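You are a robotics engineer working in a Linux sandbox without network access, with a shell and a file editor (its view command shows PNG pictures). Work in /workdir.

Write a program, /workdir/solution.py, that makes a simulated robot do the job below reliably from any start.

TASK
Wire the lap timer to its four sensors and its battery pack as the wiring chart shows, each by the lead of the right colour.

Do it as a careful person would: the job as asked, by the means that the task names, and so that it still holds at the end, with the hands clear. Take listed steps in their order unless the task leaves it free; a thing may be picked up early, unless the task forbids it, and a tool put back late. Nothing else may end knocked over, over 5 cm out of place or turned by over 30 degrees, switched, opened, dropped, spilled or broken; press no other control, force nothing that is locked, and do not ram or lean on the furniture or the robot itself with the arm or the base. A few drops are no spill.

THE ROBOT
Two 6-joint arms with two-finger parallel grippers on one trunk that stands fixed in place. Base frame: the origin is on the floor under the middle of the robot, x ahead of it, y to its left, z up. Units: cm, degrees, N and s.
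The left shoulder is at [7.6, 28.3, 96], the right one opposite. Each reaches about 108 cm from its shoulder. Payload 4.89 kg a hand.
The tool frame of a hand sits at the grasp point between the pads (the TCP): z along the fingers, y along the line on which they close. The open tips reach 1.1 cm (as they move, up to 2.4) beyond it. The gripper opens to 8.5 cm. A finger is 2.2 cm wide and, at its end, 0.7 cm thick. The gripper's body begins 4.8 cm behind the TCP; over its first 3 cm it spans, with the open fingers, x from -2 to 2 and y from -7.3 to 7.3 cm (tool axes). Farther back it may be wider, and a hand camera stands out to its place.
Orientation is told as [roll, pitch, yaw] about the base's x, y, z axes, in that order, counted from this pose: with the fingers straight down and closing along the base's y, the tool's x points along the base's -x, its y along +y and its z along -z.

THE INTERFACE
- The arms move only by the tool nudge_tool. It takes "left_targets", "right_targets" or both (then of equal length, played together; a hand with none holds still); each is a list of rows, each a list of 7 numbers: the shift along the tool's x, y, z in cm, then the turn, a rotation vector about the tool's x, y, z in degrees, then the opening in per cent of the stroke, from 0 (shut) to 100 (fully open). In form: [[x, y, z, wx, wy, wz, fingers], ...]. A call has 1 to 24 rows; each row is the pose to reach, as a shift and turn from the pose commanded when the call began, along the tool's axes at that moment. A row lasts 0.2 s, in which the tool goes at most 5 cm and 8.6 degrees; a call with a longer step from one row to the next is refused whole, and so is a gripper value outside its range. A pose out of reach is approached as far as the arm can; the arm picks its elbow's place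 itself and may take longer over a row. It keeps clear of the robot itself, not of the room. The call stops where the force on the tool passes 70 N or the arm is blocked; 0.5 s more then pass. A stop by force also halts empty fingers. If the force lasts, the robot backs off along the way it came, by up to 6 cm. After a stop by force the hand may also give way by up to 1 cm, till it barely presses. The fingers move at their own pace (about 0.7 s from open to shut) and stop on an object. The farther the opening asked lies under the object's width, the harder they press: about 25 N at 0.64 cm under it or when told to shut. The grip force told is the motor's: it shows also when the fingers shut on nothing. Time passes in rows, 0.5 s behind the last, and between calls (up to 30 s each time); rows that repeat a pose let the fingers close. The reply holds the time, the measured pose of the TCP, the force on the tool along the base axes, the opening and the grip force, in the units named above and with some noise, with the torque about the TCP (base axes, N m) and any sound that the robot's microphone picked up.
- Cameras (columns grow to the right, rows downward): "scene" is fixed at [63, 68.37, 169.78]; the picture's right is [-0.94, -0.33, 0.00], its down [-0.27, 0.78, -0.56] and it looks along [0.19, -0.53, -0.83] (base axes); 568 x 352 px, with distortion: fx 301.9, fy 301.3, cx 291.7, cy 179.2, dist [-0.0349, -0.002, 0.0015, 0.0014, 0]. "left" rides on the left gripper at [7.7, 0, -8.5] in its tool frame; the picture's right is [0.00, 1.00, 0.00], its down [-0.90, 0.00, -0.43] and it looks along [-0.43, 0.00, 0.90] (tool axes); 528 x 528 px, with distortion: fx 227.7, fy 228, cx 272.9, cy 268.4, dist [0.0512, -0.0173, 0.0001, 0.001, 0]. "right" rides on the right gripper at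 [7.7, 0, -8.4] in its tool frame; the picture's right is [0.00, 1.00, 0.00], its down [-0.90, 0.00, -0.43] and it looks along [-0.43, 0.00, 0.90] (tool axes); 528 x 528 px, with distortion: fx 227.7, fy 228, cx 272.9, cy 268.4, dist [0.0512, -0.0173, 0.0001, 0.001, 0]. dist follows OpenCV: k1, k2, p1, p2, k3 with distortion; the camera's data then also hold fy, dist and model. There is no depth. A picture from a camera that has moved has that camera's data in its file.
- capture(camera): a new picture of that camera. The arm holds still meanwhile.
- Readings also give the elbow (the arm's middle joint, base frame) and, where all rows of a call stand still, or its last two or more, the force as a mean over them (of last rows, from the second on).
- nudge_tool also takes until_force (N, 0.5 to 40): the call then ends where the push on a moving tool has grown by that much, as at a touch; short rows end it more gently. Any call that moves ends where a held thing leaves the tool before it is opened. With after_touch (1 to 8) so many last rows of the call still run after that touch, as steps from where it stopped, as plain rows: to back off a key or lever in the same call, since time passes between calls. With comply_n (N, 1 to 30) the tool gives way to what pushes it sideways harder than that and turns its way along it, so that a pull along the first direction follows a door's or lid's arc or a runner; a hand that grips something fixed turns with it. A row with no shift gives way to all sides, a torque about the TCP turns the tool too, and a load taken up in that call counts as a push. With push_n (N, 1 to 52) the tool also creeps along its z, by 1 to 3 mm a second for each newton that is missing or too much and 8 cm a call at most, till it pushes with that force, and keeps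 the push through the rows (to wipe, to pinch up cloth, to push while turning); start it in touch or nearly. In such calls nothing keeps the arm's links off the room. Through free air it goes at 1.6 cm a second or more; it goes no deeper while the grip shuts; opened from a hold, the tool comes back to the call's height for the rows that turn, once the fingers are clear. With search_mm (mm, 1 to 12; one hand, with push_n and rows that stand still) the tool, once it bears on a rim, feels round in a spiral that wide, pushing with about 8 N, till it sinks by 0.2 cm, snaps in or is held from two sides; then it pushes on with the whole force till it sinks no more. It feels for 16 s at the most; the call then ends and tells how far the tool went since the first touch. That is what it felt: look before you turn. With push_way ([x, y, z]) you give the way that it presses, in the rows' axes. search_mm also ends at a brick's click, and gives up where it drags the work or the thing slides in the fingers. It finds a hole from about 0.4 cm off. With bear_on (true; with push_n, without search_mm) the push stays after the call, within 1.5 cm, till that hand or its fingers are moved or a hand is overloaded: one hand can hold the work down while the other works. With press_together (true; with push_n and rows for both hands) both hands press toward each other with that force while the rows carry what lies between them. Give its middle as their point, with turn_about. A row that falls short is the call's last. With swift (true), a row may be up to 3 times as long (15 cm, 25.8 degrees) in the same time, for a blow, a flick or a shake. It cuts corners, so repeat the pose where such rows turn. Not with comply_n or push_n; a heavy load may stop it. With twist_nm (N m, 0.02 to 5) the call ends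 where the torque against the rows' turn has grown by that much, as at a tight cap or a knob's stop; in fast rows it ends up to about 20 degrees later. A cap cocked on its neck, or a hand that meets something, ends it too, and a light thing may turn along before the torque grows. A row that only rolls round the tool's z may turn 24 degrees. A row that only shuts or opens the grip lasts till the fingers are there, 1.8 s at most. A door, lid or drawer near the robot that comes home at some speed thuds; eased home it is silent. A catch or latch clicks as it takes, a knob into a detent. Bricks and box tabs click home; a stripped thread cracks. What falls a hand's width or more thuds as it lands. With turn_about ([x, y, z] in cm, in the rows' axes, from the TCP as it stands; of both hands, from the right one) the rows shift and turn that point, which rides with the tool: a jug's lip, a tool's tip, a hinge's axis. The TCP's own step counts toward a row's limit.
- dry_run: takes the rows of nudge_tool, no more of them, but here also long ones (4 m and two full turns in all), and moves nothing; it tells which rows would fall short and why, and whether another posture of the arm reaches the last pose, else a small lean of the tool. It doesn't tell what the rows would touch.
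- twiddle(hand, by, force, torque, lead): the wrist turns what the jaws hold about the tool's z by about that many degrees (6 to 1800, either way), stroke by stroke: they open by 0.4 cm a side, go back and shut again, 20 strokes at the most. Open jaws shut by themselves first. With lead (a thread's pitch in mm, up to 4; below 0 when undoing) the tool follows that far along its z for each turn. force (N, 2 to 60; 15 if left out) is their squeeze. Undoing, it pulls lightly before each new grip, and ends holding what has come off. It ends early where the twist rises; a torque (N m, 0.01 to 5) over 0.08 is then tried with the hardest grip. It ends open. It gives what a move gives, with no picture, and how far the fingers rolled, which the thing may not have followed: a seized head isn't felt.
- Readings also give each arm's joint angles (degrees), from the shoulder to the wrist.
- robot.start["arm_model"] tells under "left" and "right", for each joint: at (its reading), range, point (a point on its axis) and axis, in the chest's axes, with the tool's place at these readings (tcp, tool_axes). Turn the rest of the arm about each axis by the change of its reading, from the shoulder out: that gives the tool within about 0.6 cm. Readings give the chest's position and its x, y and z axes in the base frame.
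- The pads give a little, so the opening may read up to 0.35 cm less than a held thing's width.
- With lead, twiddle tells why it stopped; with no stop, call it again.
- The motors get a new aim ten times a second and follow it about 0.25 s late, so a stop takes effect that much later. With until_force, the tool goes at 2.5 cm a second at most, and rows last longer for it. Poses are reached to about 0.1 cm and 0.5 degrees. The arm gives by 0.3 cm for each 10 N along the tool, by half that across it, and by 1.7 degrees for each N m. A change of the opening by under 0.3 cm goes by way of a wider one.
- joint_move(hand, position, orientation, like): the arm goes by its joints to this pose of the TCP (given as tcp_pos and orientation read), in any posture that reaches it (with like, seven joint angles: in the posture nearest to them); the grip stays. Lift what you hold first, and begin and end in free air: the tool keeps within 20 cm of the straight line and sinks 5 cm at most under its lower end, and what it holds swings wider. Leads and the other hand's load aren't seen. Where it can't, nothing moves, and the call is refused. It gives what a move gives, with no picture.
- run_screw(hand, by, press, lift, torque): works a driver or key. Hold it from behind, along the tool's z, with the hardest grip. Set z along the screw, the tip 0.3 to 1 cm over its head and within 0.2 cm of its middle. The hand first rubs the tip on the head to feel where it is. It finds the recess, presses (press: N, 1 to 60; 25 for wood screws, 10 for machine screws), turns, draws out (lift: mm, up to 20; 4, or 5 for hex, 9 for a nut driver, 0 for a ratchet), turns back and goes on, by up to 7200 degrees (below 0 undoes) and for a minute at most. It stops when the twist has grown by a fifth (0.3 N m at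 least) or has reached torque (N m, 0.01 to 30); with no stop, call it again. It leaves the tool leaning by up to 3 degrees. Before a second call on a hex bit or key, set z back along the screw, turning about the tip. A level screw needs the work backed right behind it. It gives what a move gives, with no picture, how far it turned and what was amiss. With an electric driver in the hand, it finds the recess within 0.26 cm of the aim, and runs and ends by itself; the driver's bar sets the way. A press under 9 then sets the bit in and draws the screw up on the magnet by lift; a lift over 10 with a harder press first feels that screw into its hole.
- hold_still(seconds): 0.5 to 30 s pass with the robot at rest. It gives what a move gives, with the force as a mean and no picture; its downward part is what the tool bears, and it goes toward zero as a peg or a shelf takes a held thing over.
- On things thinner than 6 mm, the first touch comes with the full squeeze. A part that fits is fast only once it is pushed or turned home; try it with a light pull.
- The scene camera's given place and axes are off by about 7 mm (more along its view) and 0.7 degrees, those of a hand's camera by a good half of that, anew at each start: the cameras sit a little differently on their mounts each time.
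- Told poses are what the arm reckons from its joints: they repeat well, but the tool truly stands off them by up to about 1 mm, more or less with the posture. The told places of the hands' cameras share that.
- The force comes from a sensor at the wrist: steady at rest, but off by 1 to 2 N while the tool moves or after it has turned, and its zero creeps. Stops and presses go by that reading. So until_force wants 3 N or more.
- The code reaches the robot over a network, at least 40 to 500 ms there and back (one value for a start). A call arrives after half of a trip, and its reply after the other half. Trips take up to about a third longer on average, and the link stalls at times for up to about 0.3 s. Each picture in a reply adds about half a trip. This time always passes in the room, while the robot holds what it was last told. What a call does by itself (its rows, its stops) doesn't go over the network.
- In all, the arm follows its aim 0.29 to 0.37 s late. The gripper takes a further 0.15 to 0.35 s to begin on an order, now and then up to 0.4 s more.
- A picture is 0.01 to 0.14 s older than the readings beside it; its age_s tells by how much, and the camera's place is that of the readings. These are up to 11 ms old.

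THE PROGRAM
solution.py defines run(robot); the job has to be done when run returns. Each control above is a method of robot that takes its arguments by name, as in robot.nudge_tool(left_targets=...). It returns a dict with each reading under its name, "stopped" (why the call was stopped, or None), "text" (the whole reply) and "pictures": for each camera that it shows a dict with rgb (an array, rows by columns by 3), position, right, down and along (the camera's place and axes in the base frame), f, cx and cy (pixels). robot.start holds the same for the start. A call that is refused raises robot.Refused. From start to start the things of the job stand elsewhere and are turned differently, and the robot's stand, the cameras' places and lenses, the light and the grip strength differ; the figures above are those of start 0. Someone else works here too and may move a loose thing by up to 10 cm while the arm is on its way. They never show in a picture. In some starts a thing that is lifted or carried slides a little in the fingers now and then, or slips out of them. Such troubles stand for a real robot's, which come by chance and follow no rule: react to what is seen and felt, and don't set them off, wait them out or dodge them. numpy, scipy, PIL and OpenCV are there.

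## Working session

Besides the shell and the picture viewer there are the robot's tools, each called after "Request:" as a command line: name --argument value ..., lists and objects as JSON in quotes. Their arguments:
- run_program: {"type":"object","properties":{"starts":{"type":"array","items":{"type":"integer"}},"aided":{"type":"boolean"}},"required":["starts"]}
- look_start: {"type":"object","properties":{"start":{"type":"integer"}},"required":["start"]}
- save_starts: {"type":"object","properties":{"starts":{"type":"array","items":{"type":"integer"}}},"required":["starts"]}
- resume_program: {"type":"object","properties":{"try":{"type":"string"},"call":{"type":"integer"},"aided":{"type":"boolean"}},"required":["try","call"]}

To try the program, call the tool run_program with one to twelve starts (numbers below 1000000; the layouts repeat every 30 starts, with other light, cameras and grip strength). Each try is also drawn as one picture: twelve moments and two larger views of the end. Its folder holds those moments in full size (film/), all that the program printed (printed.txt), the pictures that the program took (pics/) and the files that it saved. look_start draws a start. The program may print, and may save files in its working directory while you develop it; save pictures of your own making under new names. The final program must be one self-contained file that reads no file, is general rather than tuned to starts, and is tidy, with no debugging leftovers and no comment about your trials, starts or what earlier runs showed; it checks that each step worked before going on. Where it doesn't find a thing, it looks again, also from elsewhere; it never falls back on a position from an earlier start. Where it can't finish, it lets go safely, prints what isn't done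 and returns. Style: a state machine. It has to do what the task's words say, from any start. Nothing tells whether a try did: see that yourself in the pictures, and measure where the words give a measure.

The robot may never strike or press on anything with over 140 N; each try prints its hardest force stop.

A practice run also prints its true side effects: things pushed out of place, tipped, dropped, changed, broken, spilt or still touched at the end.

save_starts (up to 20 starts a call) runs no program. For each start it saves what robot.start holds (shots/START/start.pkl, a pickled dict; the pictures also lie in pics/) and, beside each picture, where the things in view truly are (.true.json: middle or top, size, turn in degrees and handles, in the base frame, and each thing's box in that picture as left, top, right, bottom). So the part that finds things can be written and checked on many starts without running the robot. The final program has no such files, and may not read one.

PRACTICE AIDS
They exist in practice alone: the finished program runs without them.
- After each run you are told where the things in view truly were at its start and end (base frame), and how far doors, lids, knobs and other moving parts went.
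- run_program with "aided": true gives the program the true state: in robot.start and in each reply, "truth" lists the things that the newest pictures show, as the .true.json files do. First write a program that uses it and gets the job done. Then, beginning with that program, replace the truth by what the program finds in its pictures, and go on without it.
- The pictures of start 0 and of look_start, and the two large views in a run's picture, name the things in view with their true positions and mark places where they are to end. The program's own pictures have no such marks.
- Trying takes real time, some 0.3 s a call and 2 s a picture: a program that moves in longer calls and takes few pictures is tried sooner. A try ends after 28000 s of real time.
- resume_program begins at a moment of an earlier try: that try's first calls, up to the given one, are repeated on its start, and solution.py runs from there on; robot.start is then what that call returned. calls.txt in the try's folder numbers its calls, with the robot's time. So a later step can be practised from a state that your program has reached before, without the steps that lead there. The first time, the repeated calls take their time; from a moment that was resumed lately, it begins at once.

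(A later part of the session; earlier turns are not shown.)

```bash
cd /workdir && cat src/i_job.py
```

```text
# ---------------------------------------------------------------- the job

class State(enum.Enum):
    CALIBRATE = enum.auto()
    FIND_DEVICES = enum.auto()
    READ_CHART = enum.auto()
    SURVEY = enum.auto()
    CHOOSE = enum.auto()
    APPROACH = enum.auto()
    PICK = enum.auto()
    CARRY = enum.auto()
    INSERT = enum.auto()
    SET_ASIDE = enum.auto()
    LAY_DOWN = enum.auto()
    LET_GO = enum.auto()
    INSPECT = enum.auto()
    PRESS_HOME = enum.auto()
    FINISH = enum.auto()
    DONE = enum.auto()


class Job:
    """The state machine. Each state is the method of its name, and returns the next state."""
    TRIES_PER_LEAD, PUSHES, INSPECTIONS = 14, 4, 4

    def __init__(self, robot):
        self.hands = self.left, self.right = [Hand(robot, name) for name in HANDS]
        self.hand = self.left
        self.row = self.space = self.planner = self.wiring = self.table = self.grasp = self.held = None
        self.label_views, self.failures = [], []
        self.tries = dict.fromkeys(COLOURS, 0)
        self.colour, self.inspections = None, 0

    def run(self):
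        state = State.CALIBRATE
        while state is not State.DONE:
            state = getattr(self, state.name.lower())()

    # ------------------------------------------------------------ looking

    def other(self, hand):
        return self.right if hand is self.left else self.left

    def rest_pose(self, hand):
        return Pose(hand.arm.base + [58.0, 6.0 * hand.arm.side, 4.0], 15.0, 0.0)

    def look_ahead(self, tcp, tilt):
        """A picture from the free air before the devices, with the other hand out of the way."""
        hand = self.left if tcp[1] > -16 else self.right
        for mover, goal in ((self.other(hand), self.rest_pose(self.other(hand))), (hand, Pose(np.array(tcp), tilt, 0.0))):
            if np.linalg.norm(mover.pose.tcp - goal.tcp) > 1:
                mover.move(goal)
        return hand.look()

    def travel(self, hand, goal, opening=STROKE):
        """Bring an empty hand to a pose; whether it got there."""
        if np.linalg.norm(hand.pose.tcp - goal.tcp) < 0.1 and abs(hand.pose.tilt - goal.tilt) < 1:
            return True
        for width in (opening, min(opening, 2.2)):
            route = self.planner.travel_route(hand, goal, width)
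            if route:
                hand.opening = width
                return hand.move(*route)
        return False

    def overlook(self, hand, side, depths):
        """The first of some poses high over the table that keeps well clear of the chart."""
        poses = [Pose(self.row.point(depth, side, 24), 0.0, self.row.yaw) for depth in depths]
        return next((pose for pose in poses if self.space.room(hand.arm, [pose], STROKE) > 3), poses[-1])

    def post(self, hand):
        """Where a hand waits and overlooks its side of the table."""
        return self.overlook(hand, self.row.local(hand.arm.base)[1], (3, -2, -8))

    def look_from(self, hand, pose):
        """A picture from a pose, or None if the hand cannot go there."""
        if self.space.room(hand.arm, [pose], STROKE) < 1.5:
            return None
        self.travel(self.other(hand), self.post(self.other(hand)))
        return hand.look() if self.travel(hand, pose) else None

    def add_look(self, hand, pose):
        view = self.look_from(hand, pose)
        if view is not None:
            self.table.add(Sight(view, self.space))

    def search(self, colour):
        """Look from further places, the nearest to the lead's cable first, till its loose plugs are seen."""
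        places = []
        for hand in self.hands:
            outer = self.row.local(hand.arm.base)[1]
            end = hand.arm.side * (hand.arm.side * self.row.local(self.row.boxes)[:, 1]).max()
            for depth, side, height, tilt, yaw in ((12, outer, 21, 22, 0), (10, outer + 12 * hand.arm.side, 21, 22, 0),
                                                   (6, end + 8 * hand.arm.side, 19, 0, -50 * hand.arm.side),
                                                   (-8, end, 19, 0, 0), (-12, outer, 19, 0, 0)):
                places.append((hand, Pose(self.row.point(depth, side, height), tilt, self.row.yaw + yaw)))
        beads = self.table.cable(colour)
        if len(beads):
            places.sort(key=lambda place: np.linalg.norm(beads[:, :2] - place[1].tcp[:2], axis=1).min())
        for hand, pose in places[:5] if len(beads) else places:
            if len(self.table.loose(colour)) >= len(self.open_sockets(colour)):
                return
            self.add_look(hand, pose)

    def open_sockets(self, colour):
        return [socket for socket in self.wiring[colour] if socket not in self.space.plugged]

    def open_leads(self):
        return [colour for colour in COLOURS if self.open_sockets(colour) and self.tries[colour] < self.TRIES_PER_LEAD]

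    # ------------------------------------------------------------ states

    def calibrate(self):
        """Learn how each hand's camera sits on its mount, from the finger pads against the table."""
        for hand in (self.right, self.left):
            hand.move(self.rest_pose(hand))
        for hand in (self.left, self.right):
            for x, side, z in ((60, 40, 90), (60, 30, 90), (58, 35, 94), (62, 46, 89), (58, 24, 89), (64, 38, 96)):
                if len(hand.mounts) < 3:
                    hand.move(Pose(np.array([x, side * hand.arm.side, z], float), 0.0, 0.0))
                    hand.look()
            hand.move(self.rest_pose(hand))
        return State.FIND_DEVICES

    def find_devices(self):
        for x, y, z in ((66, -6, 94), (66, 4, 94), (66, -15, 94), (60, -6, 97), (72, -6, 96)):
            row = find_row(self.look_ahead((x, y, z), 40.0))
            if row is None:
                continue
            sides = row.local(row.boxes)[:, 1]
            self.label_views = [self.look_ahead(row.point(-11, side, 12), 50.0)
                                for side in (sides.max() - 4, 0, sides.min() + 6)]
            self.row = refine_row(row, self.label_views)
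            if self.row is not None:
                return State.READ_CHART
        print("The lap timer and its five devices were not found.")
        return State.FINISH

    def read_chart(self):
        for depth, side, height in ((-13, -3, 34), (-13, 8, 34), (-13, -13, 34), (-20, -3, 36), (-8, -3, 38)):
            view = self.look_ahead(self.row.point(depth, side, height), 75.0)
            chart = find_chart(view, self.row)
            self.wiring = None if chart is None else read_chart(view, chart, self.label_views, self.row)
            if self.wiring is not None:
                self.space = Space(self.row, chart)
                self.planner = Planner(self.space, self.hands)
                self.hand = min(self.hands, key=lambda hand: abs(hand.pose.tcp[1]))
                return State.SURVEY
            for socket in self.row.sockets[[PORTS, PORTS // 2, -1]]:
                self.label_views.append(self.look_ahead(socket - 10 * self.row.inward + 9 * UP - side / 4 * self.row.leftward, 50.0))
        print("The wiring chart could not be read.")
        return State.FINISH

    def survey(self):
        self.table = TableMap(self.space)
        self.add_look(self.hand, self.overlook(self.hand, -3, (-7, -11, -15)))
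        for hand in (self.hand, self.other(self.hand)):
            self.add_look(hand, self.post(hand))
        return State.CHOOSE

    def choose(self):
        """Go on with a lead that is begun; else take one that is easy to pick up and lies near the front."""
        colours = self.open_leads()
        if not colours:
            return State.INSPECT
        self.colour = min(colours, key=lambda colour: (
            self.tries[colour] // 5, len(self.open_sockets(colour)),
            min((grasp.cost + 0.1 * self.row.local(grasp.point)[0] for grasp in self.plug_grasps(colour)), default=np.inf)))
        self.search(self.colour)
        self.grasp = self.plug_grasp()
        if self.grasp is None or self.grasp.cost > TUG_COST:
            self.grasp = self.cable_grasp() or self.grasp
        self.tries[self.colour] += 1 if self.grasp else 3
        return State.APPROACH if self.grasp else State.SURVEY

    def anchor(self):
        """The socket that already holds the lead in hand, or None."""
        return next((self.row.sockets[socket] for socket in self.wiring[self.colour] if socket in self.space.plugged), None)

    def doubt(self, grasp):
        """What failed grasps of the same kind at about the same place add to the cost of this one."""
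        return sum(5 if failed.hand is grasp.hand else 2.5 for failed in self.failures
                   if failed.colour == grasp.colour and (failed.plug is None) == (grasp.plug is None)
                   and np.linalg.norm(failed.point - grasp.point) < 4)

    def loose_plugs(self, colour):
        return self.table.loose(colour)[:len(self.open_sockets(colour))]

    def socket_for(self, plug):
        return self.planner.nearest(self.open_sockets(plug.colour), plug.middle)

    def plug_grasps(self, colour):
        """The best few ways to take each loose plug of a lead."""
        grasps = [replace(grasp, cost=grasp.cost + self.doubt(grasp)) for plug in self.loose_plugs(colour) for hand in self.hands
                  for grasp in self.planner.plug_grasps(self.table, plug, self.socket_for(plug), [hand])[:3]]
        return sorted(grasps, key=lambda grasp: grasp.cost)

    def plug_grasp(self):
        for grasp in self.plug_grasps(self.colour):
            if grasp.socket is None:
                grasp.spot = self.planner.relay_spot(self.table, grasp, self.socket_for(grasp.plug), self.anchor())
            if grasp.socket is not None or grasp.spot is not None:
                return grasp
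        return None

    def cable_grasp(self):
        """A pull at the cable that brings a hidden, hemmed-in or distant plug into the open."""
        plugs, beads, anchor = self.loose_plugs(self.colour), self.table.cable(self.colour), self.anchor()
        if len(beads) < 4:
            return None
        lengths = along_cable(beads, beads[0] if anchor is None else anchor)
        end = plugs[0].middle if plugs else beads[lengths.argmax()]
        runs_out_of_sight = anchor is not None and not plugs and lengths.max() < LEAD_LENGTH - 5
        grasps = (grasp for grasp in self.planner.cable_grasps(self.table, self.colour, end) if not self.doubt(grasp))
        for grasp in itertools.islice(grasps, 12):
            if runs_out_of_sight:
                grasp.spot = self.planner.draw_in_spot(self.table, grasp, anchor, lengths.max() - grasp.trail)
            else:
                grasp.spot = self.planner.tug_spot(self.table, grasp, end, anchor)
            if grasp.spot is not None:
                return grasp
        return None

    def give_up_grasp(self, reason):
        print(f"{self.colour} lead: {reason}")
        self.failures.append(self.grasp)
        lifted = self.hand.opening == 0 and self.hand.width > 0.1 and self.hand.tcp[2] > self.grasp.pose.tcp[2] + 1.2
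        return State.SET_ASIDE if lifted else State.LET_GO

    def approach(self):
        """Hover over the place of the grasp, and see from near that the lead still lies there."""
        self.hand = hand = self.grasp.hand
        self.travel(self.other(hand), self.post(self.other(hand)))
        for _ in range(3):
            if not self.travel(hand, self.grasp.hover, self.grasp.opening):
                return self.give_up_grasp("the hand did not get over it")
            near = TableMap(self.space)
            near.add(Sight(hand.look(), self.space))
            grasp = self.seen_again(near)
            if grasp is None:
                return self.give_up_grasp("it is not where it was seen")
            shift = np.linalg.norm(grasp.point - self.grasp.point)
            if shift > 4:
                self.failures.append(self.grasp)
            shift += abs(grasp.pose.yaw - self.grasp.pose.yaw) / 15
            self.grasp = grasp
            if shift < (2.5 if grasp.plug else 0.8):
                return State.PICK
        return self.give_up_grasp("it keeps shifting")

    def seen_again(self, near):
        """The grasp, set right by a near picture; None if that does not show the thing."""
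        old = self.grasp
        if old.plug is None:
            beads = near.cable(self.colour)
            gaps = np.linalg.norm(beads - old.point, axis=1)
            if not len(beads) or gaps.min() > 4:
                return None
            across = heading(old.pose.yaw + 90)
            shift = (beads[gaps < gaps.min() + 0.7].mean(axis=0) - old.point) @ across * across
            if not self.planner.can_stand(self.hand, old.pose.shifted(shift), old.opening):
                return None
            return replace(old, pose=old.pose.shifted(shift), point=old.point + shift)
        plug = min(near.loose(self.colour), key=lambda plug: np.linalg.norm(plug.middle - old.point), default=None)
        if plug is None or np.linalg.norm(plug.middle - old.point) > 12:
            return None
        for grasp in self.planner.plug_grasps(near, plug, self.socket_for(old.plug), [self.hand]):
            if old.socket is not None and grasp.socket is not None:
                return grasp
            if old.socket is None and (grasp.pose.tilt, grasp.backward) == (old.pose.tilt, old.backward):
                return replace(grasp, spot=old.spot)
        return None

    def touch_down(self, pose):
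        """Lower the hand onto the table at a pose; how much higher than that it met something, or None."""
        hand = self.hand
        if not hand.move(pose.at_height(hand.pose.tcp[2])):
            return None
        if hand.move(pose.shifted(1.0 * UP), step=0.5, guard=5.0):
            if hand.move(pose.shifted(-0.7 * UP), step=0.2, guard=3.5):
                return None
        return hand.pose.tcp[2] - pose.tcp[2]

    def pick(self):
        hand, grasp = self.hand, self.grasp
        hand.opening = grasp.opening
        height = self.touch_down(grasp.pose)
        if height is None or height > 0.75:
            return self.give_up_grasp("the fingers did not get down beside it")
        hand.move(hand.pose.shifted(FINGER_CLEARANCE * UP))
        hand.grip(0.0)
        if not self.holding():
            return self.give_up_grasp(f"the fingers shut to {hand.width:.2f} cm")
        self.held = Held((grasp.point - hand.pose.tcp) @ hand.pose.axes * [1, 0, 1], grasp.pose.tilt)
        return State.CARRY

    def holding(self):
        low, high = (1.1, 1.6) if self.grasp.plug else (0.1, 0.6)
        return low < self.hand.width < high

    def before_socket(self, hole, gap):
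        """The pose that holds the plug level, with its pin so far before a hole."""
        pose = Pose(hole, self.held.tilt, self.row.yaw)
        return pose.shifted(-(PIN_END + gap) * self.row.inward - pose.axes @ self.held.middle)

    def haul(self, route):
        """Carry a lead along a route; if it snags, it may have drawn at the plugs that are in their sockets."""
        arrived = self.hand.move(*route, step=2.0, guard=6.0)
        self.hand.snagged |= not arrived and self.holding()
        return arrived

    def carry(self):
        hand, grasp = self.hand, self.grasp
        goal = grasp.spot or self.before_socket(self.row.sockets[grasp.socket], 3.0)
        route = None
        if grasp.plug and self.anchor() is None:
            far_socket = next(socket for socket in self.wiring[self.colour] if socket != self.socket_for(grasp.plug))
            route = self.planner.high_route(self.table, grasp, goal, far_socket)
        route = route or self.planner.low_route(hand, goal)
        if route is None:
            return self.give_up_grasp("there is no room to carry it")
        if not self.haul(route) or not self.holding():
            return self.give_up_grasp("it caught on something" if self.holding() else "it slipped in the fingers")
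        return State.LAY_DOWN if grasp.spot else State.INSERT

    def insert(self):
        """Aim by a picture of the hole and the held plug, and push till it snaps in; a miss tells where the pin is."""
        hand, socket = self.hand, self.grasp.socket
        hole = self.row.sockets[socket]
        for _ in range(self.PUSHES):
            if not hand.move(self.before_socket(hole - 0.5 * UP, 3.0), step=1.0, guard=6.0) or not self.holding():
                break
            view = hand.look()
            seen = see_hole(view, self.row, self.row.sockets[socket], 0.45)
            hole = hole if seen is None else seen
            before = self.held
            self.held = self.held.seen(view, self.colour) or self.held
            self.note("aim", hole=hole - self.row.sockets[socket], seen=seen is not None, rise=(self.held.middle - before.middle) @ before.axes[2], pitch=before.tilt - self.held.tilt if before is not self.held else np.nan)
            if self.space.room(hand.arm, [self.before_socket(hole, 0.0)], 1.4) < 0:
                break
            snapped = self.push_in(hole)
            gap = self.gap_to(hole)
            self.note("push", gap=gap)
            if snapped:
                self.space.plugged[socket] = self.colour
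                return State.LET_GO
            hand.move(hand.pose.shifted(-3 * self.row.inward), step=1.0)
            if not -0.45 < gap < 0.9:
                break
            self.held.middle = self.held.middle + gap * self.held.axes[0]
        return self.give_up_grasp("its plug did not go into the socket")

    def gap_to(self, hole):
        return (self.before_socket(hole, 0.0).tcp - self.hand.tcp) @ self.row.inward

    def push_in(self, hole):
        """Push the pin at a hole, and on if it sticks half-way in or has not met the end; whether it snapped in."""
        hand = self.hand
        if not hand.move(self.before_socket(hole, 2.5), self.before_socket(hole, 0.6), step=0.5, guard=6.0):
            return False
        met_end = not hand.move(self.before_socket(hole, -2.0), step=0.16, guard=17.0)
        snapped = hand.heard("snap")
        if snapped and not met_end:
            hand.move(hand.pose.shifted(1.5 * self.row.inward), step=0.16, guard=12.0)
        elif not snapped and -1.2 < self.gap_to(hole) < -0.45:
            hand.move(hand.pose.shifted(1.5 * self.row.inward), step=0.16, guard=22.0)
        return snapped or hand.heard("snap")

    def note(self, *words, **values):
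        pass

    def set_aside(self):
        """Bring what the fingers still hold to a bare place or back to where it lay, to begin anew from there."""
        hand, grasp = self.hand, self.grasp
        bare = grasp.plug and self.planner.relay_spot(self.table, grasp, self.socket_for(grasp.plug), self.anchor())
        for grasp.spot in filter(None, (bare, grasp.pose)):
            route = self.planner.low_route(hand, grasp.spot)
            if route and self.haul(route):
                return State.LAY_DOWN
        return State.LET_GO

    def lay_down(self):
        if self.touch_down(self.grasp.spot) is not None:
            self.hand.move(self.hand.pose.shifted(0.1 * UP))
        return State.LET_GO

    def let_go(self):
        """Open the fingers and lift them clear."""
        hand = self.hand
        hand.grip(max(2.2, hand.opening))
        hand.move(hand.pose.at_height(max(hand.pose.tcp[2], self.row.table + 10)), step=1.5)
        return State.SURVEY

    def inspect(self):
        """Look at each socket from the front, and take up again what is not plugged in."""
        self.inspections += 1
        sides = self.row.local(self.row.boxes)[:, 1]
        for hand, side in ((self.left, sides.max() - 4), (self.left, 0), (self.right, sides.min() + 6)):
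            view = self.look_from(hand, Pose(self.row.point(-11, side, 13), 45.0, self.row.yaw))
            self.hand = hand
            for socket in list(self.space.plugged) if view is not None else []:
                if see_hole(view, self.row, self.row.sockets[socket], 0.35) is not None:
                    print(f"{self.space.plugged.pop(socket)} lead: a plug has come out")
        if self.inspections >= self.INSPECTIONS:
            return State.FINISH
        if self.open_leads():
            return State.SURVEY
        return State.PRESS_HOME if any(hand.snagged for hand in self.hands) else State.FINISH

    def press_home(self):
        """After a snag: take hold of each plug, and push it to the end of its socket."""
        self.left.snagged = self.right.snagged = False
        for socket in sorted(self.space.plugged, key=lambda socket: self.row.sockets[socket, 1]):
            colour = self.space.plugged.pop(socket)
            if not self.press(socket):
                print(f"{colour} lead: a plug could not be pressed home again")
            self.space.plugged[socket] = colour
        return State.INSPECT

    def press(self, socket):
        hands = sorted(self.hands, key=lambda hand: abs(hand.arm.base[1] - self.row.sockets[socket, 1]))
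        self.hand = hand = next((hand for hand in hands if self.planner.can_insert(hand, 20, socket)), hands[0])
        pose = self.planner.insert_pose(hand, 20, socket, -0.5)
        self.travel(self.other(hand), self.post(self.other(hand)))
        if not self.travel(hand, pose.shifted(HOVER * UP), 2.4):
            return False
        pressed = False
        if hand.move(pose, step=0.5, guard=5.0):
            hand.grip(0.0)
            pressed = hand.width > 1.1 and not hand.move(pose.shifted(2.0 * self.row.inward), step=0.16, guard=17.0)
        self.let_go()
        return pressed

    def finish(self):
        for hand in self.hands:
            if self.planner is None:
                hand.move(self.rest_pose(hand))
            else:
                self.travel(hand, self.rest_pose(hand))
        undone = [colour for colour in COLOURS if self.wiring is None or self.open_sockets(colour)]
        print("Not done: the " + ", ".join(undone) + " lead(s)." if undone else "All five leads are plugged in.")
        return State.DONE


def run(robot):
    Job(robot).run()
```

```bash
cd /workdir && cat src/a_head.py src/b_calib.py src/b_hand.py src/c_row.py src/d_chart.py
```

```text
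"""Wire the lap timer to its sensors and its battery pack as the wiring chart shows.

Units are cm, degrees and N, in the robot's base frame unless a name says otherwise.
"""
import enum
import functools
import itertools
from dataclasses import dataclass, replace

import cv2
import numpy as np
from scipy import ndimage, optimize
from scipy.sparse import csgraph
from scipy.spatial.transform import Rotation

HANDS = ("left", "right")
COLOURS = ("red", "green", "blue", "yellow", "white")
UP = np.array([0.0, 0.0, 1.0])
FINGERS_DOWN = np.diag([-1.0, 1.0, -1.0])

# A plug along its axis, from the middle of its barrel: boot, barrel, pin.
BOOT_END, BARREL_END, PIN_END = -2.4, 1.4, 2.4
BARREL_RADIUS, CABLE_RADIUS, LEAD_LENGTH = 0.69, 0.2, 48.0

# The finger pads, in the tool frame.
PAD_HALF_WIDTH, PAD_THICKNESS, PAD_LENGTH = 1.1, 0.7, 3.75
TIP_OPEN, TIP_SHUT, STROKE = 1.1, 2.4, 8.5


# ---------------------------------------------------------------- geometry

def rotation_of(orientation):
    return Rotation.from_euler("xyz", orientation, degrees=True).as_matrix() @ FINGERS_DOWN


def leaning(tilt, yaw):
    """Tool axes with the fingers leaning by tilt from straight down toward the heading yaw."""
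    return rotation_of([0.0, -tilt, yaw])


def heading(yaw):
    return np.array([np.cos(np.radians(yaw)), np.sin(np.radians(yaw)), 0.0])


def yaw_of(vector):
    return float(np.degrees(np.arctan2(vector[1], vector[0])))


def wrap(angle):
    return (angle + 180.0) % 360.0 - 180.0


def unit(vector):
    return vector / np.linalg.norm(vector, axis=-1, keepdims=True)


def turn_between(first, second):
    """Rotation vector, in the first axes, that turns them into the second."""
    return Rotation.from_matrix(first.T @ second).as_rotvec(degrees=True)


def grid(origin, across, down, columns, rows):
    u, v = np.meshgrid(np.arange(columns), np.arange(rows))
    return np.asarray(origin) + u[..., None] * np.asarray(across) + v[..., None] * np.asarray(down)


# ---------------------------------------------------------------- pictures

class View:
    """A picture with the place of its camera and of the tool that carries it."""

    def __init__(self, picture, tcp, axes, width, mount=(0.0,) * 6):
        self.rgb = np.asarray(picture["rgb"], np.float32)
        self.tcp, self.tool_axes, self.width = np.asarray(tcp, float), axes, width
        self.position = np.asarray(picture["position"], float) + axes @ np.asarray(mount[:3])
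        left, _, right = np.linalg.svd(np.array([picture[key] for key in ("right", "down", "along")], float).T)
        self.axes = Rotation.from_rotvec(axes @ np.asarray(mount[3:]), degrees=True).as_matrix() @ left @ right
        self.lens = np.array([[picture["f"], 0.0, picture["cx"]],
                              [0.0, picture.get("fy", picture["f"]), picture["cy"]], [0.0, 0.0, 1.0]])
        self.dist = np.asarray(picture.get("dist", np.zeros(5)), float)
        self.grey = self.rgb.mean(axis=2)

    def project(self, points):
        """Pixels of base-frame points; far outside the picture for those that it cannot show."""
        local = (np.asarray(points, float) - self.position) @ self.axes
        depth = np.maximum(local[..., 2], 1e-3)
        x, y = local[..., 0] / depth, local[..., 1] / depth
        r2 = x * x + y * y
        k1, k2, p1, p2, k3 = self.dist
        gain = 1 + r2 * (k1 + r2 * (k2 + r2 * k3))
        u = self.lens[0, 0] * (x * gain + 2 * p1 * x * y + p2 * (r2 + 2 * x * x)) + self.lens[0, 2]
        v = self.lens[1, 1] * (y * gain + p1 * (r2 + 2 * y * y) + 2 * p2 * x * y) + self.lens[1, 2]
        return np.where((r2 < 3.2)[..., None], np.stack([u, v], -1), -1000.0)

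    def rays(self, pixels):
        pixels = np.asarray(pixels, float)
        flat = cv2.undistortPoints(pixels.reshape(-1, 1, 2), self.lens, self.dist).reshape(-1, 2)
        return unit(np.c_[flat, np.ones(len(flat))] @ self.axes.T).reshape(pixels.shape[:-1] + (3,))

    def on_plane(self, pixels, point, normal):
        rays = self.rays(pixels)
        return self.position + rays * ((point - self.position) @ normal / (rays @ normal))[..., None]

    def from_tool(self, points):
        return self.tcp + np.asarray(points) @ self.tool_axes.T

    def inside(self, pixels, margin=2):
        height, width = self.grey.shape
        return ((pixels >= margin) & (pixels <= np.array([width, height]) - 1 - margin)).all(-1)


def sample(image, pixels, interpolation=cv2.INTER_LINEAR):
    """The image's values at pixels of any array shape; zero outside it."""
    pixels = np.asarray(pixels, np.float32)
    flat = pixels.reshape(-1, 2)
    padded = np.pad(flat, ((0, 512 - len(flat) % 512), (0, 0))).reshape(-1, 512, 2)
    values = cv2.remap(image, padded[..., 0].copy(), padded[..., 1].copy(), interpolation)
    return values.reshape((-1,) + image.shape[2:])[:len(flat)].reshape(pixels.shape[:-1] + image.shape[2:])
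def camera_mount(view):
    """Shift and turn of a hand camera off its told place (tool axes), from the open pads' outline, or None."""
    half, back = view.width / 2, TIP_OPEN - PAD_LENGTH
    edges = [((0.55, half, TIP_OPEN), (-0.45, half, TIP_OPEN), (0, -1, 0), 10),
             ((-1.03, half, TIP_OPEN - 0.7), (-1.03, half, back + 1.0), (0, -1, 0), 12),
             ((0.88, half + 0.1, TIP_OPEN), (0.88, half + 0.22, TIP_OPEN), (0, 0, 1), 5)]
    points, normals = [], []
    for (first, last, outward, count), side in itertools.product(edges, (1, -1)):
        line = view.from_tool(np.linspace(first, last, count) * [1, side, 1])
        pixels = view.project(line)
        normal = unit((pixels[-1] - pixels[0])[::-1] * [1, -1])
        beyond = view.project(line[0] + view.tool_axes @ (np.array(outward) * [1, side, 1] * 0.1)) - pixels[0]
        points.append(line)
        normals.append(np.tile(normal * np.sign(normal @ beyond), (count, 1)))
    points, normals = np.vstack(points), np.vstack(normals)
    level = np.log(cv2.GaussianBlur(view.grey, (0, 0), 0.7) + 12)

    def outline(mount):
        turn = Rotation.from_rotvec(view.tool_axes @ mount[3:], degrees=True).as_matrix()
        return view.project(view.position + (points - view.position - view.tool_axes @ mount[:3]) @ turn)

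    steps = np.arange(-1.3, 1.31, 0.065)
    shifts = np.stack(np.meshgrid(steps, steps[4:-4], steps[::2]), -1).reshape(-1, 3)
    pixels = view.project(points - shifts[:, None] @ view.tool_axes.T)
    contrast = np.clip(sample(level, pixels + 1.5 * normals) - sample(level, pixels - 1.5 * normals), -1, 0.7)
    mount = np.r_[shifts[contrast.mean(axis=1).argmax()], 0.0, 0.0, 0.0]
    reach = np.arange(-3.0, 3.01, 0.25)
    for _ in range(4):
        pixels = outline(mount)
        profile = sample(view.grey, pixels[:, None] + reach[:, None] * normals[:, None], cv2.INTER_CUBIC)
        rise = np.maximum(np.gradient(profile, axis=1), 0) ** 3 + 1e-9
        found = pixels + ((rise @ reach) / rise.sum(axis=1))[:, None] * normals
        fit = optimize.least_squares(lambda m: np.r_[((outline(m) - found) * normals).sum(axis=1), m[3:] / [1.5, 0.2, 1.5]],
                                     mount, loss="soft_l1", f_scale=0.4)
        mount = fit.x
    return mount if np.percentile(np.abs(fit.fun[:-3]), 85) < 0.6 else None
# ---------------------------------------------------------------- the hand's shape

def finger_tip(width):
    """How far the tips reach beyond the TCP at an opening; the fingers swing on 5.7 cm links."""
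    return TIP_SHUT - 5.7 + np.sqrt(5.7 ** 2 - (width / 2 - 0.63) ** 2)


@functools.lru_cache(maxsize=64)
def hand_balls(width):
    """Balls (x, y, z, radius; tool frame) that together cover the hand."""
    tip, half = finger_tip(width), width / 2
    knuckle = 5.4 + 0.08 * width
    balls = [(0, 0, -7.6, 2.8), (0, 0, -11.5, 4.4), (0, 0, -15.5, 4.4), (0, 0, -19.5, 4.8),
             (8.3, 0, -10.2, 2.4), (5.2, 0, -12.2, 1.5), (-4.3, 0, -9.9, 2.3), (-4.3, 0, -12.0, 2.3)]
    for x, y in itertools.product((-1, 1), (-1, 1)):
        balls += [(0.55 * x, y * (half + 0.65), tip - back, 0.72) for back in (0.65, 1.6, 2.5, 3.4)]
        balls += [(0.7 * x, y * (half + 0.9), tip - 4.9, 1.2), (0.7 * x, y * (half + 2.1), tip - 5.2, 1.2),
                  (0.7 * x, y * (half + 2.1 + knuckle) / 2, (tip - 12.5) / 2, 1.4), (0.7 * x, y * knuckle, -7.3, 1.4)]
    return np.array(balls, float)


def behind_hand(view, points):
    """Which points the camera's own hand hides."""
    balls = hand_balls(view.width)
    balls = balls[balls[:, 0] < 4]
    offsets = balls[:, :3] - (view.position - view.tcp) @ view.tool_axes
    rays = unit((np.asarray(points) - view.position) @ view.tool_axes)
    hidden = rays @ offsets.T > np.sqrt((offsets ** 2).sum(axis=1) - (balls[:, 3] + 0.1) ** 2)
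    return hidden.any(axis=-1) | (rays[..., 0] < -1.5 * rays[..., 2])
# ---------------------------------------------------------------- the row of devices

PORTS, BOXES = 5, 5
PORT_PITCH, SOCKET_HEIGHT, HOLE_RADIUS = 3.4, 3.55, 0.28


@dataclass
class Row:
    """The sockets of the timer (port 1 first) and of the boxes, all in one upright plane."""
    ports: np.ndarray
    boxes: np.ndarray
    yaw: float

    @property
    def inward(self):
        return heading(self.yaw)

    @property
    def leftward(self):
        return heading(self.yaw + 90)

    @property
    def table(self):
        return float(self.ports[:, 2].mean() - SOCKET_HEIGHT)

    @property
    def sockets(self):
        return np.vstack([self.ports, self.boxes])

    def local(self, points):
        """Depth behind the fronts, distance left of the middle port and height over the table."""
        offset = np.asarray(points) - self.ports[PORTS // 2]
        return np.stack([offset @ self.inward, offset @ self.leftward, offset[..., 2] + SOCKET_HEIGHT], -1)

    def point(self, depth, side, height):
        return self.ports[PORTS // 2] + depth * self.inward + side * self.leftward + (height - SOCKET_HEIGHT) * UP


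def dark_spots(view, radius):
    """Pixels and contrasts of small spots that are darker than all of a ring round them."""
    level = np.log(cv2.GaussianBlur(view.grey, (0, 0), 0.8) + 10)
    size = level.shape[::-1]
    ring = np.min([cv2.warpAffine(level, np.float32([[1, 0, radius * np.cos(a)], [0, 1, radius * np.sin(a)]]), size)
                   for a in np.arange(12) * np.pi / 6], axis=0)
    contrast = ring - level
    rows, columns = np.nonzero((contrast == ndimage.maximum_filter(contrast, 5)) & (contrast > 0.12))
    order = np.argsort(-contrast[rows, columns])[:90]
    spots = []
    for v, u in zip(rows[order], columns[order]):
        weight = np.maximum(contrast[v - 2:v + 3, u - 2:u + 3], 0)
        spots.append(np.array([u, v]) - 2 + np.array(ndimage.center_of_mass(weight))[::-1])
    return np.array(spots).reshape(-1, 2), contrast[rows[order], columns[order]]


def find_row(view):
    """The ten sockets in a picture of the whole row, or None."""
    spots, contrast = dark_spots(view, 3.8)
    if len(spots) < PORTS + BOXES:
        return None
    rays = view.rays(spots)
    below = rays[:, 2] < -0.2
    flat, contrast = rays[below] / -rays[below, 2:], contrast[below]
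    best, best_score = None, 0.0
    for first, last in itertools.permutations(range(len(flat)), 2):
        span = flat[first] - flat[last]
        drop = (PORTS - 1) * PORT_PITCH / np.linalg.norm(span)
        if abs(wrap(yaw_of(span) - 90)) > 25 or not 10 < drop < 36:
            continue
        points = view.position + flat * drop
        row = Row(np.linspace(points[first], points[last], PORTS), np.zeros((0, 3)), yaw_of(span) - 90)
        gaps = np.linalg.norm(points[None] - row.ports[:, None], axis=2)
        if gaps.min(axis=1).max() > 0.3:
            continue
        depth, side, _ = row.local(points).T
        boxes = []
        for index in np.argsort(-contrast):
            in_line = abs(depth[index]) < 0.7 and 11 < abs(side[index]) < 45
            if in_line and all(abs(side[index] - side[other]) > 4.5 for other in boxes):
                boxes.append(index)
        score = contrast[gaps.argmin(axis=1)].sum() + contrast[boxes[:BOXES]].sum()
        if len(boxes) >= BOXES and score > best_score:
            row.boxes = points[sorted(boxes[:BOXES], key=lambda index: -side[index])]
            best, best_score = row, score
    return best


def see_hole(view, row, guess, reach=0.7):
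    """Where a picture shows the hole near guess in the plane of the fronts, or None."""
    step = 0.03
    half = int((reach + 0.65) / step)
    points = grid(guess + half * step * (row.leftward + UP), -step * row.leftward, -step * UP, 2 * half + 1, 2 * half + 1)
    pixels = view.project(points)
    if not view.inside(pixels).all():
        return None
    patch = sample(view.grey, pixels, cv2.INTER_CUBIC)
    arm = int(0.52 / step)
    distance = np.hypot(*np.mgrid[-arm:arm + 1, -arm:arm + 1]) * step
    pattern = (1 / (1 + np.exp((HOLE_RADIUS - distance) / 0.04))).astype(np.float32)
    match = cv2.matchTemplate(patch, pattern, cv2.TM_CCOEFF_NORMED, mask=(distance < 0.52).astype(np.float32))
    _, score, _, (u, v) = cv2.minMaxLoc(np.nan_to_num(match, posinf=0.0, neginf=0.0))
    window = patch[v:v + 2 * arm + 1, u:u + 2 * arm + 1]
    deep = window[distance < 0.15].mean() < 0.85 * window[(distance > 0.4) & (distance < 0.52)].mean()
    return points[v + arm, u + arm] if score > 0.8 and deep else None


def refine_row(row, views):
    """The row fitted to the holes in near pictures; None unless each hole shows in one of them."""
    for reach in (0.9, 0.5):
        sights = [(index, view, see_hole(view, row, socket, reach))
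                  for view in views for index, socket in enumerate(row.sockets)]
        sights = [(index, view, view.project(hole)) for index, view, hole in sights if hole is not None]
        if len({index for index, _, _ in sights}) < PORTS + BOXES:
            return None

        def model(values):
            middle, yaw, sides = values[:3], values[3], values[4:]
            ports = PORT_PITCH * (PORTS // 2 - np.arange(PORTS))
            return Row(middle + np.outer(ports, heading(yaw + 90)), middle + np.outer(sides, heading(yaw + 90)), yaw)

        def misfit(values):
            sockets = model(values).sockets
            return np.concatenate([view.project(sockets[index]) - pixel for index, view, pixel in sights])

        start = np.r_[row.ports[PORTS // 2], row.yaw, row.local(row.boxes)[:, 1]]
        row = model(optimize.least_squares(misfit, start, loss="soft_l1").x)
    return row
# ---------------------------------------------------------------- the wiring chart

CHART_SIZE, CHART_LEAN, CHART_FOOT = (19.3, 42.0, 36.5), 30.0, 10.5
CHART_LINES = 2.72 + 4.435 * np.arange(PORTS)[::-1]
NUMBER_PLATE, NAME_PLATE, PLATE_HEIGHT = (-17.6, -12.6), (6.05, 19.35), 3.55


def on_chart(pose, across, height):
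    """Points of the board for a pose (x, y, z, yaw) of the middle of its stand."""
    pose = np.asarray(pose, float)
    turn, lean = np.radians(pose[..., 3, None]), np.radians(CHART_LEAN)
    depth = height * np.sin(lean) - CHART_SIZE[0] / 2
    x = pose[..., 0, None] + depth * np.cos(turn) + across * np.sin(turn)
    y = pose[..., 1, None] + depth * np.sin(turn) - across * np.cos(turn)
    return np.stack([x, y, pose[..., 2, None] + CHART_FOOT + height * np.cos(lean) + 0 * x], -1)


def plate_outlines(gap):
    """Pairs of board points, just inside and just outside the edges of the dark plates."""
    inner, outer = [], []
    for line, (left, right) in itertools.product(CHART_LINES, (NUMBER_PLATE, NAME_PLATE)):
        for across, side in itertools.product((left + 0.6, right - 0.6), (-1, 1)):
            inner.append((across, line + side * (PLATE_HEIGHT / 2 - gap)))
            outer.append((across, line + side * (PLATE_HEIGHT / 2 + gap)))
        for edge, side in ((left, -1), (right, 1)):
            inner.append((edge - side * gap, line + 1.0))
            outer.append((edge + side * gap, line + 1.0))
    return np.array(inner).T, np.array(outer).T


def find_chart(view, row):
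    """Pose of the chart behind the devices, or None unless all of its plates show."""
    level = np.log(cv2.GaussianBlur(view.rgb.max(axis=2), (0, 0), 0.8) + 5)

    def contrast(poses, gap):
        inner, outer = (view.project(on_chart(poses, *points)) for points in plate_outlines(gap))
        steps = np.clip(sample(level, outer) - sample(level, inner), -0.8, 0.8)
        return steps * (view.inside(inner) & view.inside(outer))

    best = []
    for yaw in row.yaw + np.arange(-36.0, 36.1, 3.0):
        places = grid(row.point(10, -34, 0), 0.8 * row.inward, 0.8 * row.leftward, 50, 86).reshape(-1, 3)
        poses = np.c_[places, np.full(len(places), yaw)]
        scores = contrast(poses, 0.42).mean(axis=1)
        best.append((scores.max(), poses[scores.argmax()]))
    fits = [optimize.minimize(lambda pose: -contrast(pose, 0.25).mean(), start, method="Nelder-Mead", options={
        "initial_simplex": start + np.vstack([np.zeros(4), np.diag([0.5, 0.5, 0.3, 2.0])]), "xatol": 0.02})
        for _, start in sorted(best, key=lambda pair: -pair[0])[:4]]
    pose = min(fits, key=lambda fit: fit.fun).x
    plates = contrast(pose, 0.4).reshape(2 * PORTS, -1)
    return pose if np.median(plates, axis=1).min() > 0.25 and plates.min() > 0.05 else None


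def word_shape(patch):
    """The bright lettering on a dark plate, cut to its bounds and brought to one size."""
    ink = np.clip((patch - np.percentile(patch, 15)) / (np.percentile(patch, 98) - np.percentile(patch, 15)), 0, 1)
    columns = np.nonzero(np.percentile(ink, 92, axis=0) > 0.5)[0]
    rows = np.nonzero(np.percentile(ink, 92, axis=1) > 0.5)[0]
    if len(columns) < 2 or len(rows) < 2:
        return np.zeros(96 * 16)
    word = cv2.resize(ink[rows[0]:rows[-1] + 1, columns[0]:columns[-1] + 1], (96, 16), interpolation=cv2.INTER_AREA)
    word = cv2.GaussianBlur(word, (0, 0), 1.6)
    word -= word.mean(axis=1, keepdims=True)
    return unit(word.ravel())


def match_words(printed, labels):
    """For each printed word the index of the label that reads the same, or None unless that is clear."""
    likeness = np.array([word_shape(p) for p in printed]) @ np.array([word_shape(p) for p in labels]).T
    ranked = sorted(((likeness[np.arange(len(order)), order].sum(), order)
                     for order in itertools.permutations(range(len(labels)))), reverse=True)
    (best, order), (second, _) = ranked[:2]
    return order if best > 0.55 * len(order) and best - second > 0.15 else None


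def device_label(views, row, socket, half_width, low, high):
    """The lettering over a socket, from the nearest picture that shows both; or None."""
    for view in sorted(views, key=lambda view: np.linalg.norm(view.position - socket)):
        hole = see_hole(view, row, socket, 0.5)
        if hole is None:
            continue
        points = grid(hole + half_width * row.leftward + high * UP, -0.03 * row.leftward, -0.03 * UP,
                      int(2 * half_width / 0.03), int((high - low) / 0.03))
        if view.inside(view.project(points)).all() and not behind_hand(view, points).any():
            return sample(view.grey, view.project(points), cv2.INTER_CUBIC)
    return None


def bar_colour(view, pose, line):
    across = np.r_[np.linspace(-11.5, -7.5, 12), np.linspace(2.5, 5.0, 8)]
    bar = np.median(sample(view.rgb, view.project(on_chart(pose, across, line - 0.57))), axis=0)
    paper = np.median(sample(view.rgb, view.project(on_chart(pose, across, line + 1.0))), axis=0)
    inks = {"red": (0.8, 0.3, 0.3), "green": (0.3, 0.65, 0.4), "blue": (0.3, 0.45, 0.8),
            "yellow": (0.95, 0.8, 0.3), "white": (1.0, 1.0, 1.0)}
    return max(inks, key=lambda name: unit(np.array(inks[name])) @ unit(bar / paper))


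def read_chart(view, pose, near_views, row):
    """For each colour its two sockets (indices into row.sockets), or None if anything is unclear."""
    def plates(left, right):
        across, height = np.meshgrid(np.arange(left + 0.4, right - 0.4, 0.07), np.arange(1.5, -1.5, -0.07))
        return [sample(view.grey, view.project(on_chart(pose, across.ravel(), line + height.ravel())),
                       cv2.INTER_CUBIC).reshape(across.shape) for line in CHART_LINES]

    numbers = [device_label(near_views, row, socket, 1.0, 1.15, 3.1) for socket in row.ports]
    names = [device_label(near_views, row, socket, 2.33, 1.55, 2.87) for socket in row.boxes]
    if any(label is None for label in numbers + names):
        return None
    ports, boxes = match_words(plates(*NUMBER_PLATE), numbers), match_words(plates(*NAME_PLATE), names)
    colours = [bar_colour(view, pose, line) for line in CHART_LINES]
    if ports is None or boxes is None or len(set(colours)) < PORTS:
        return None
    return {colour: (port, PORTS + box) for colour, port, box in zip(colours, ports, boxes)}
```

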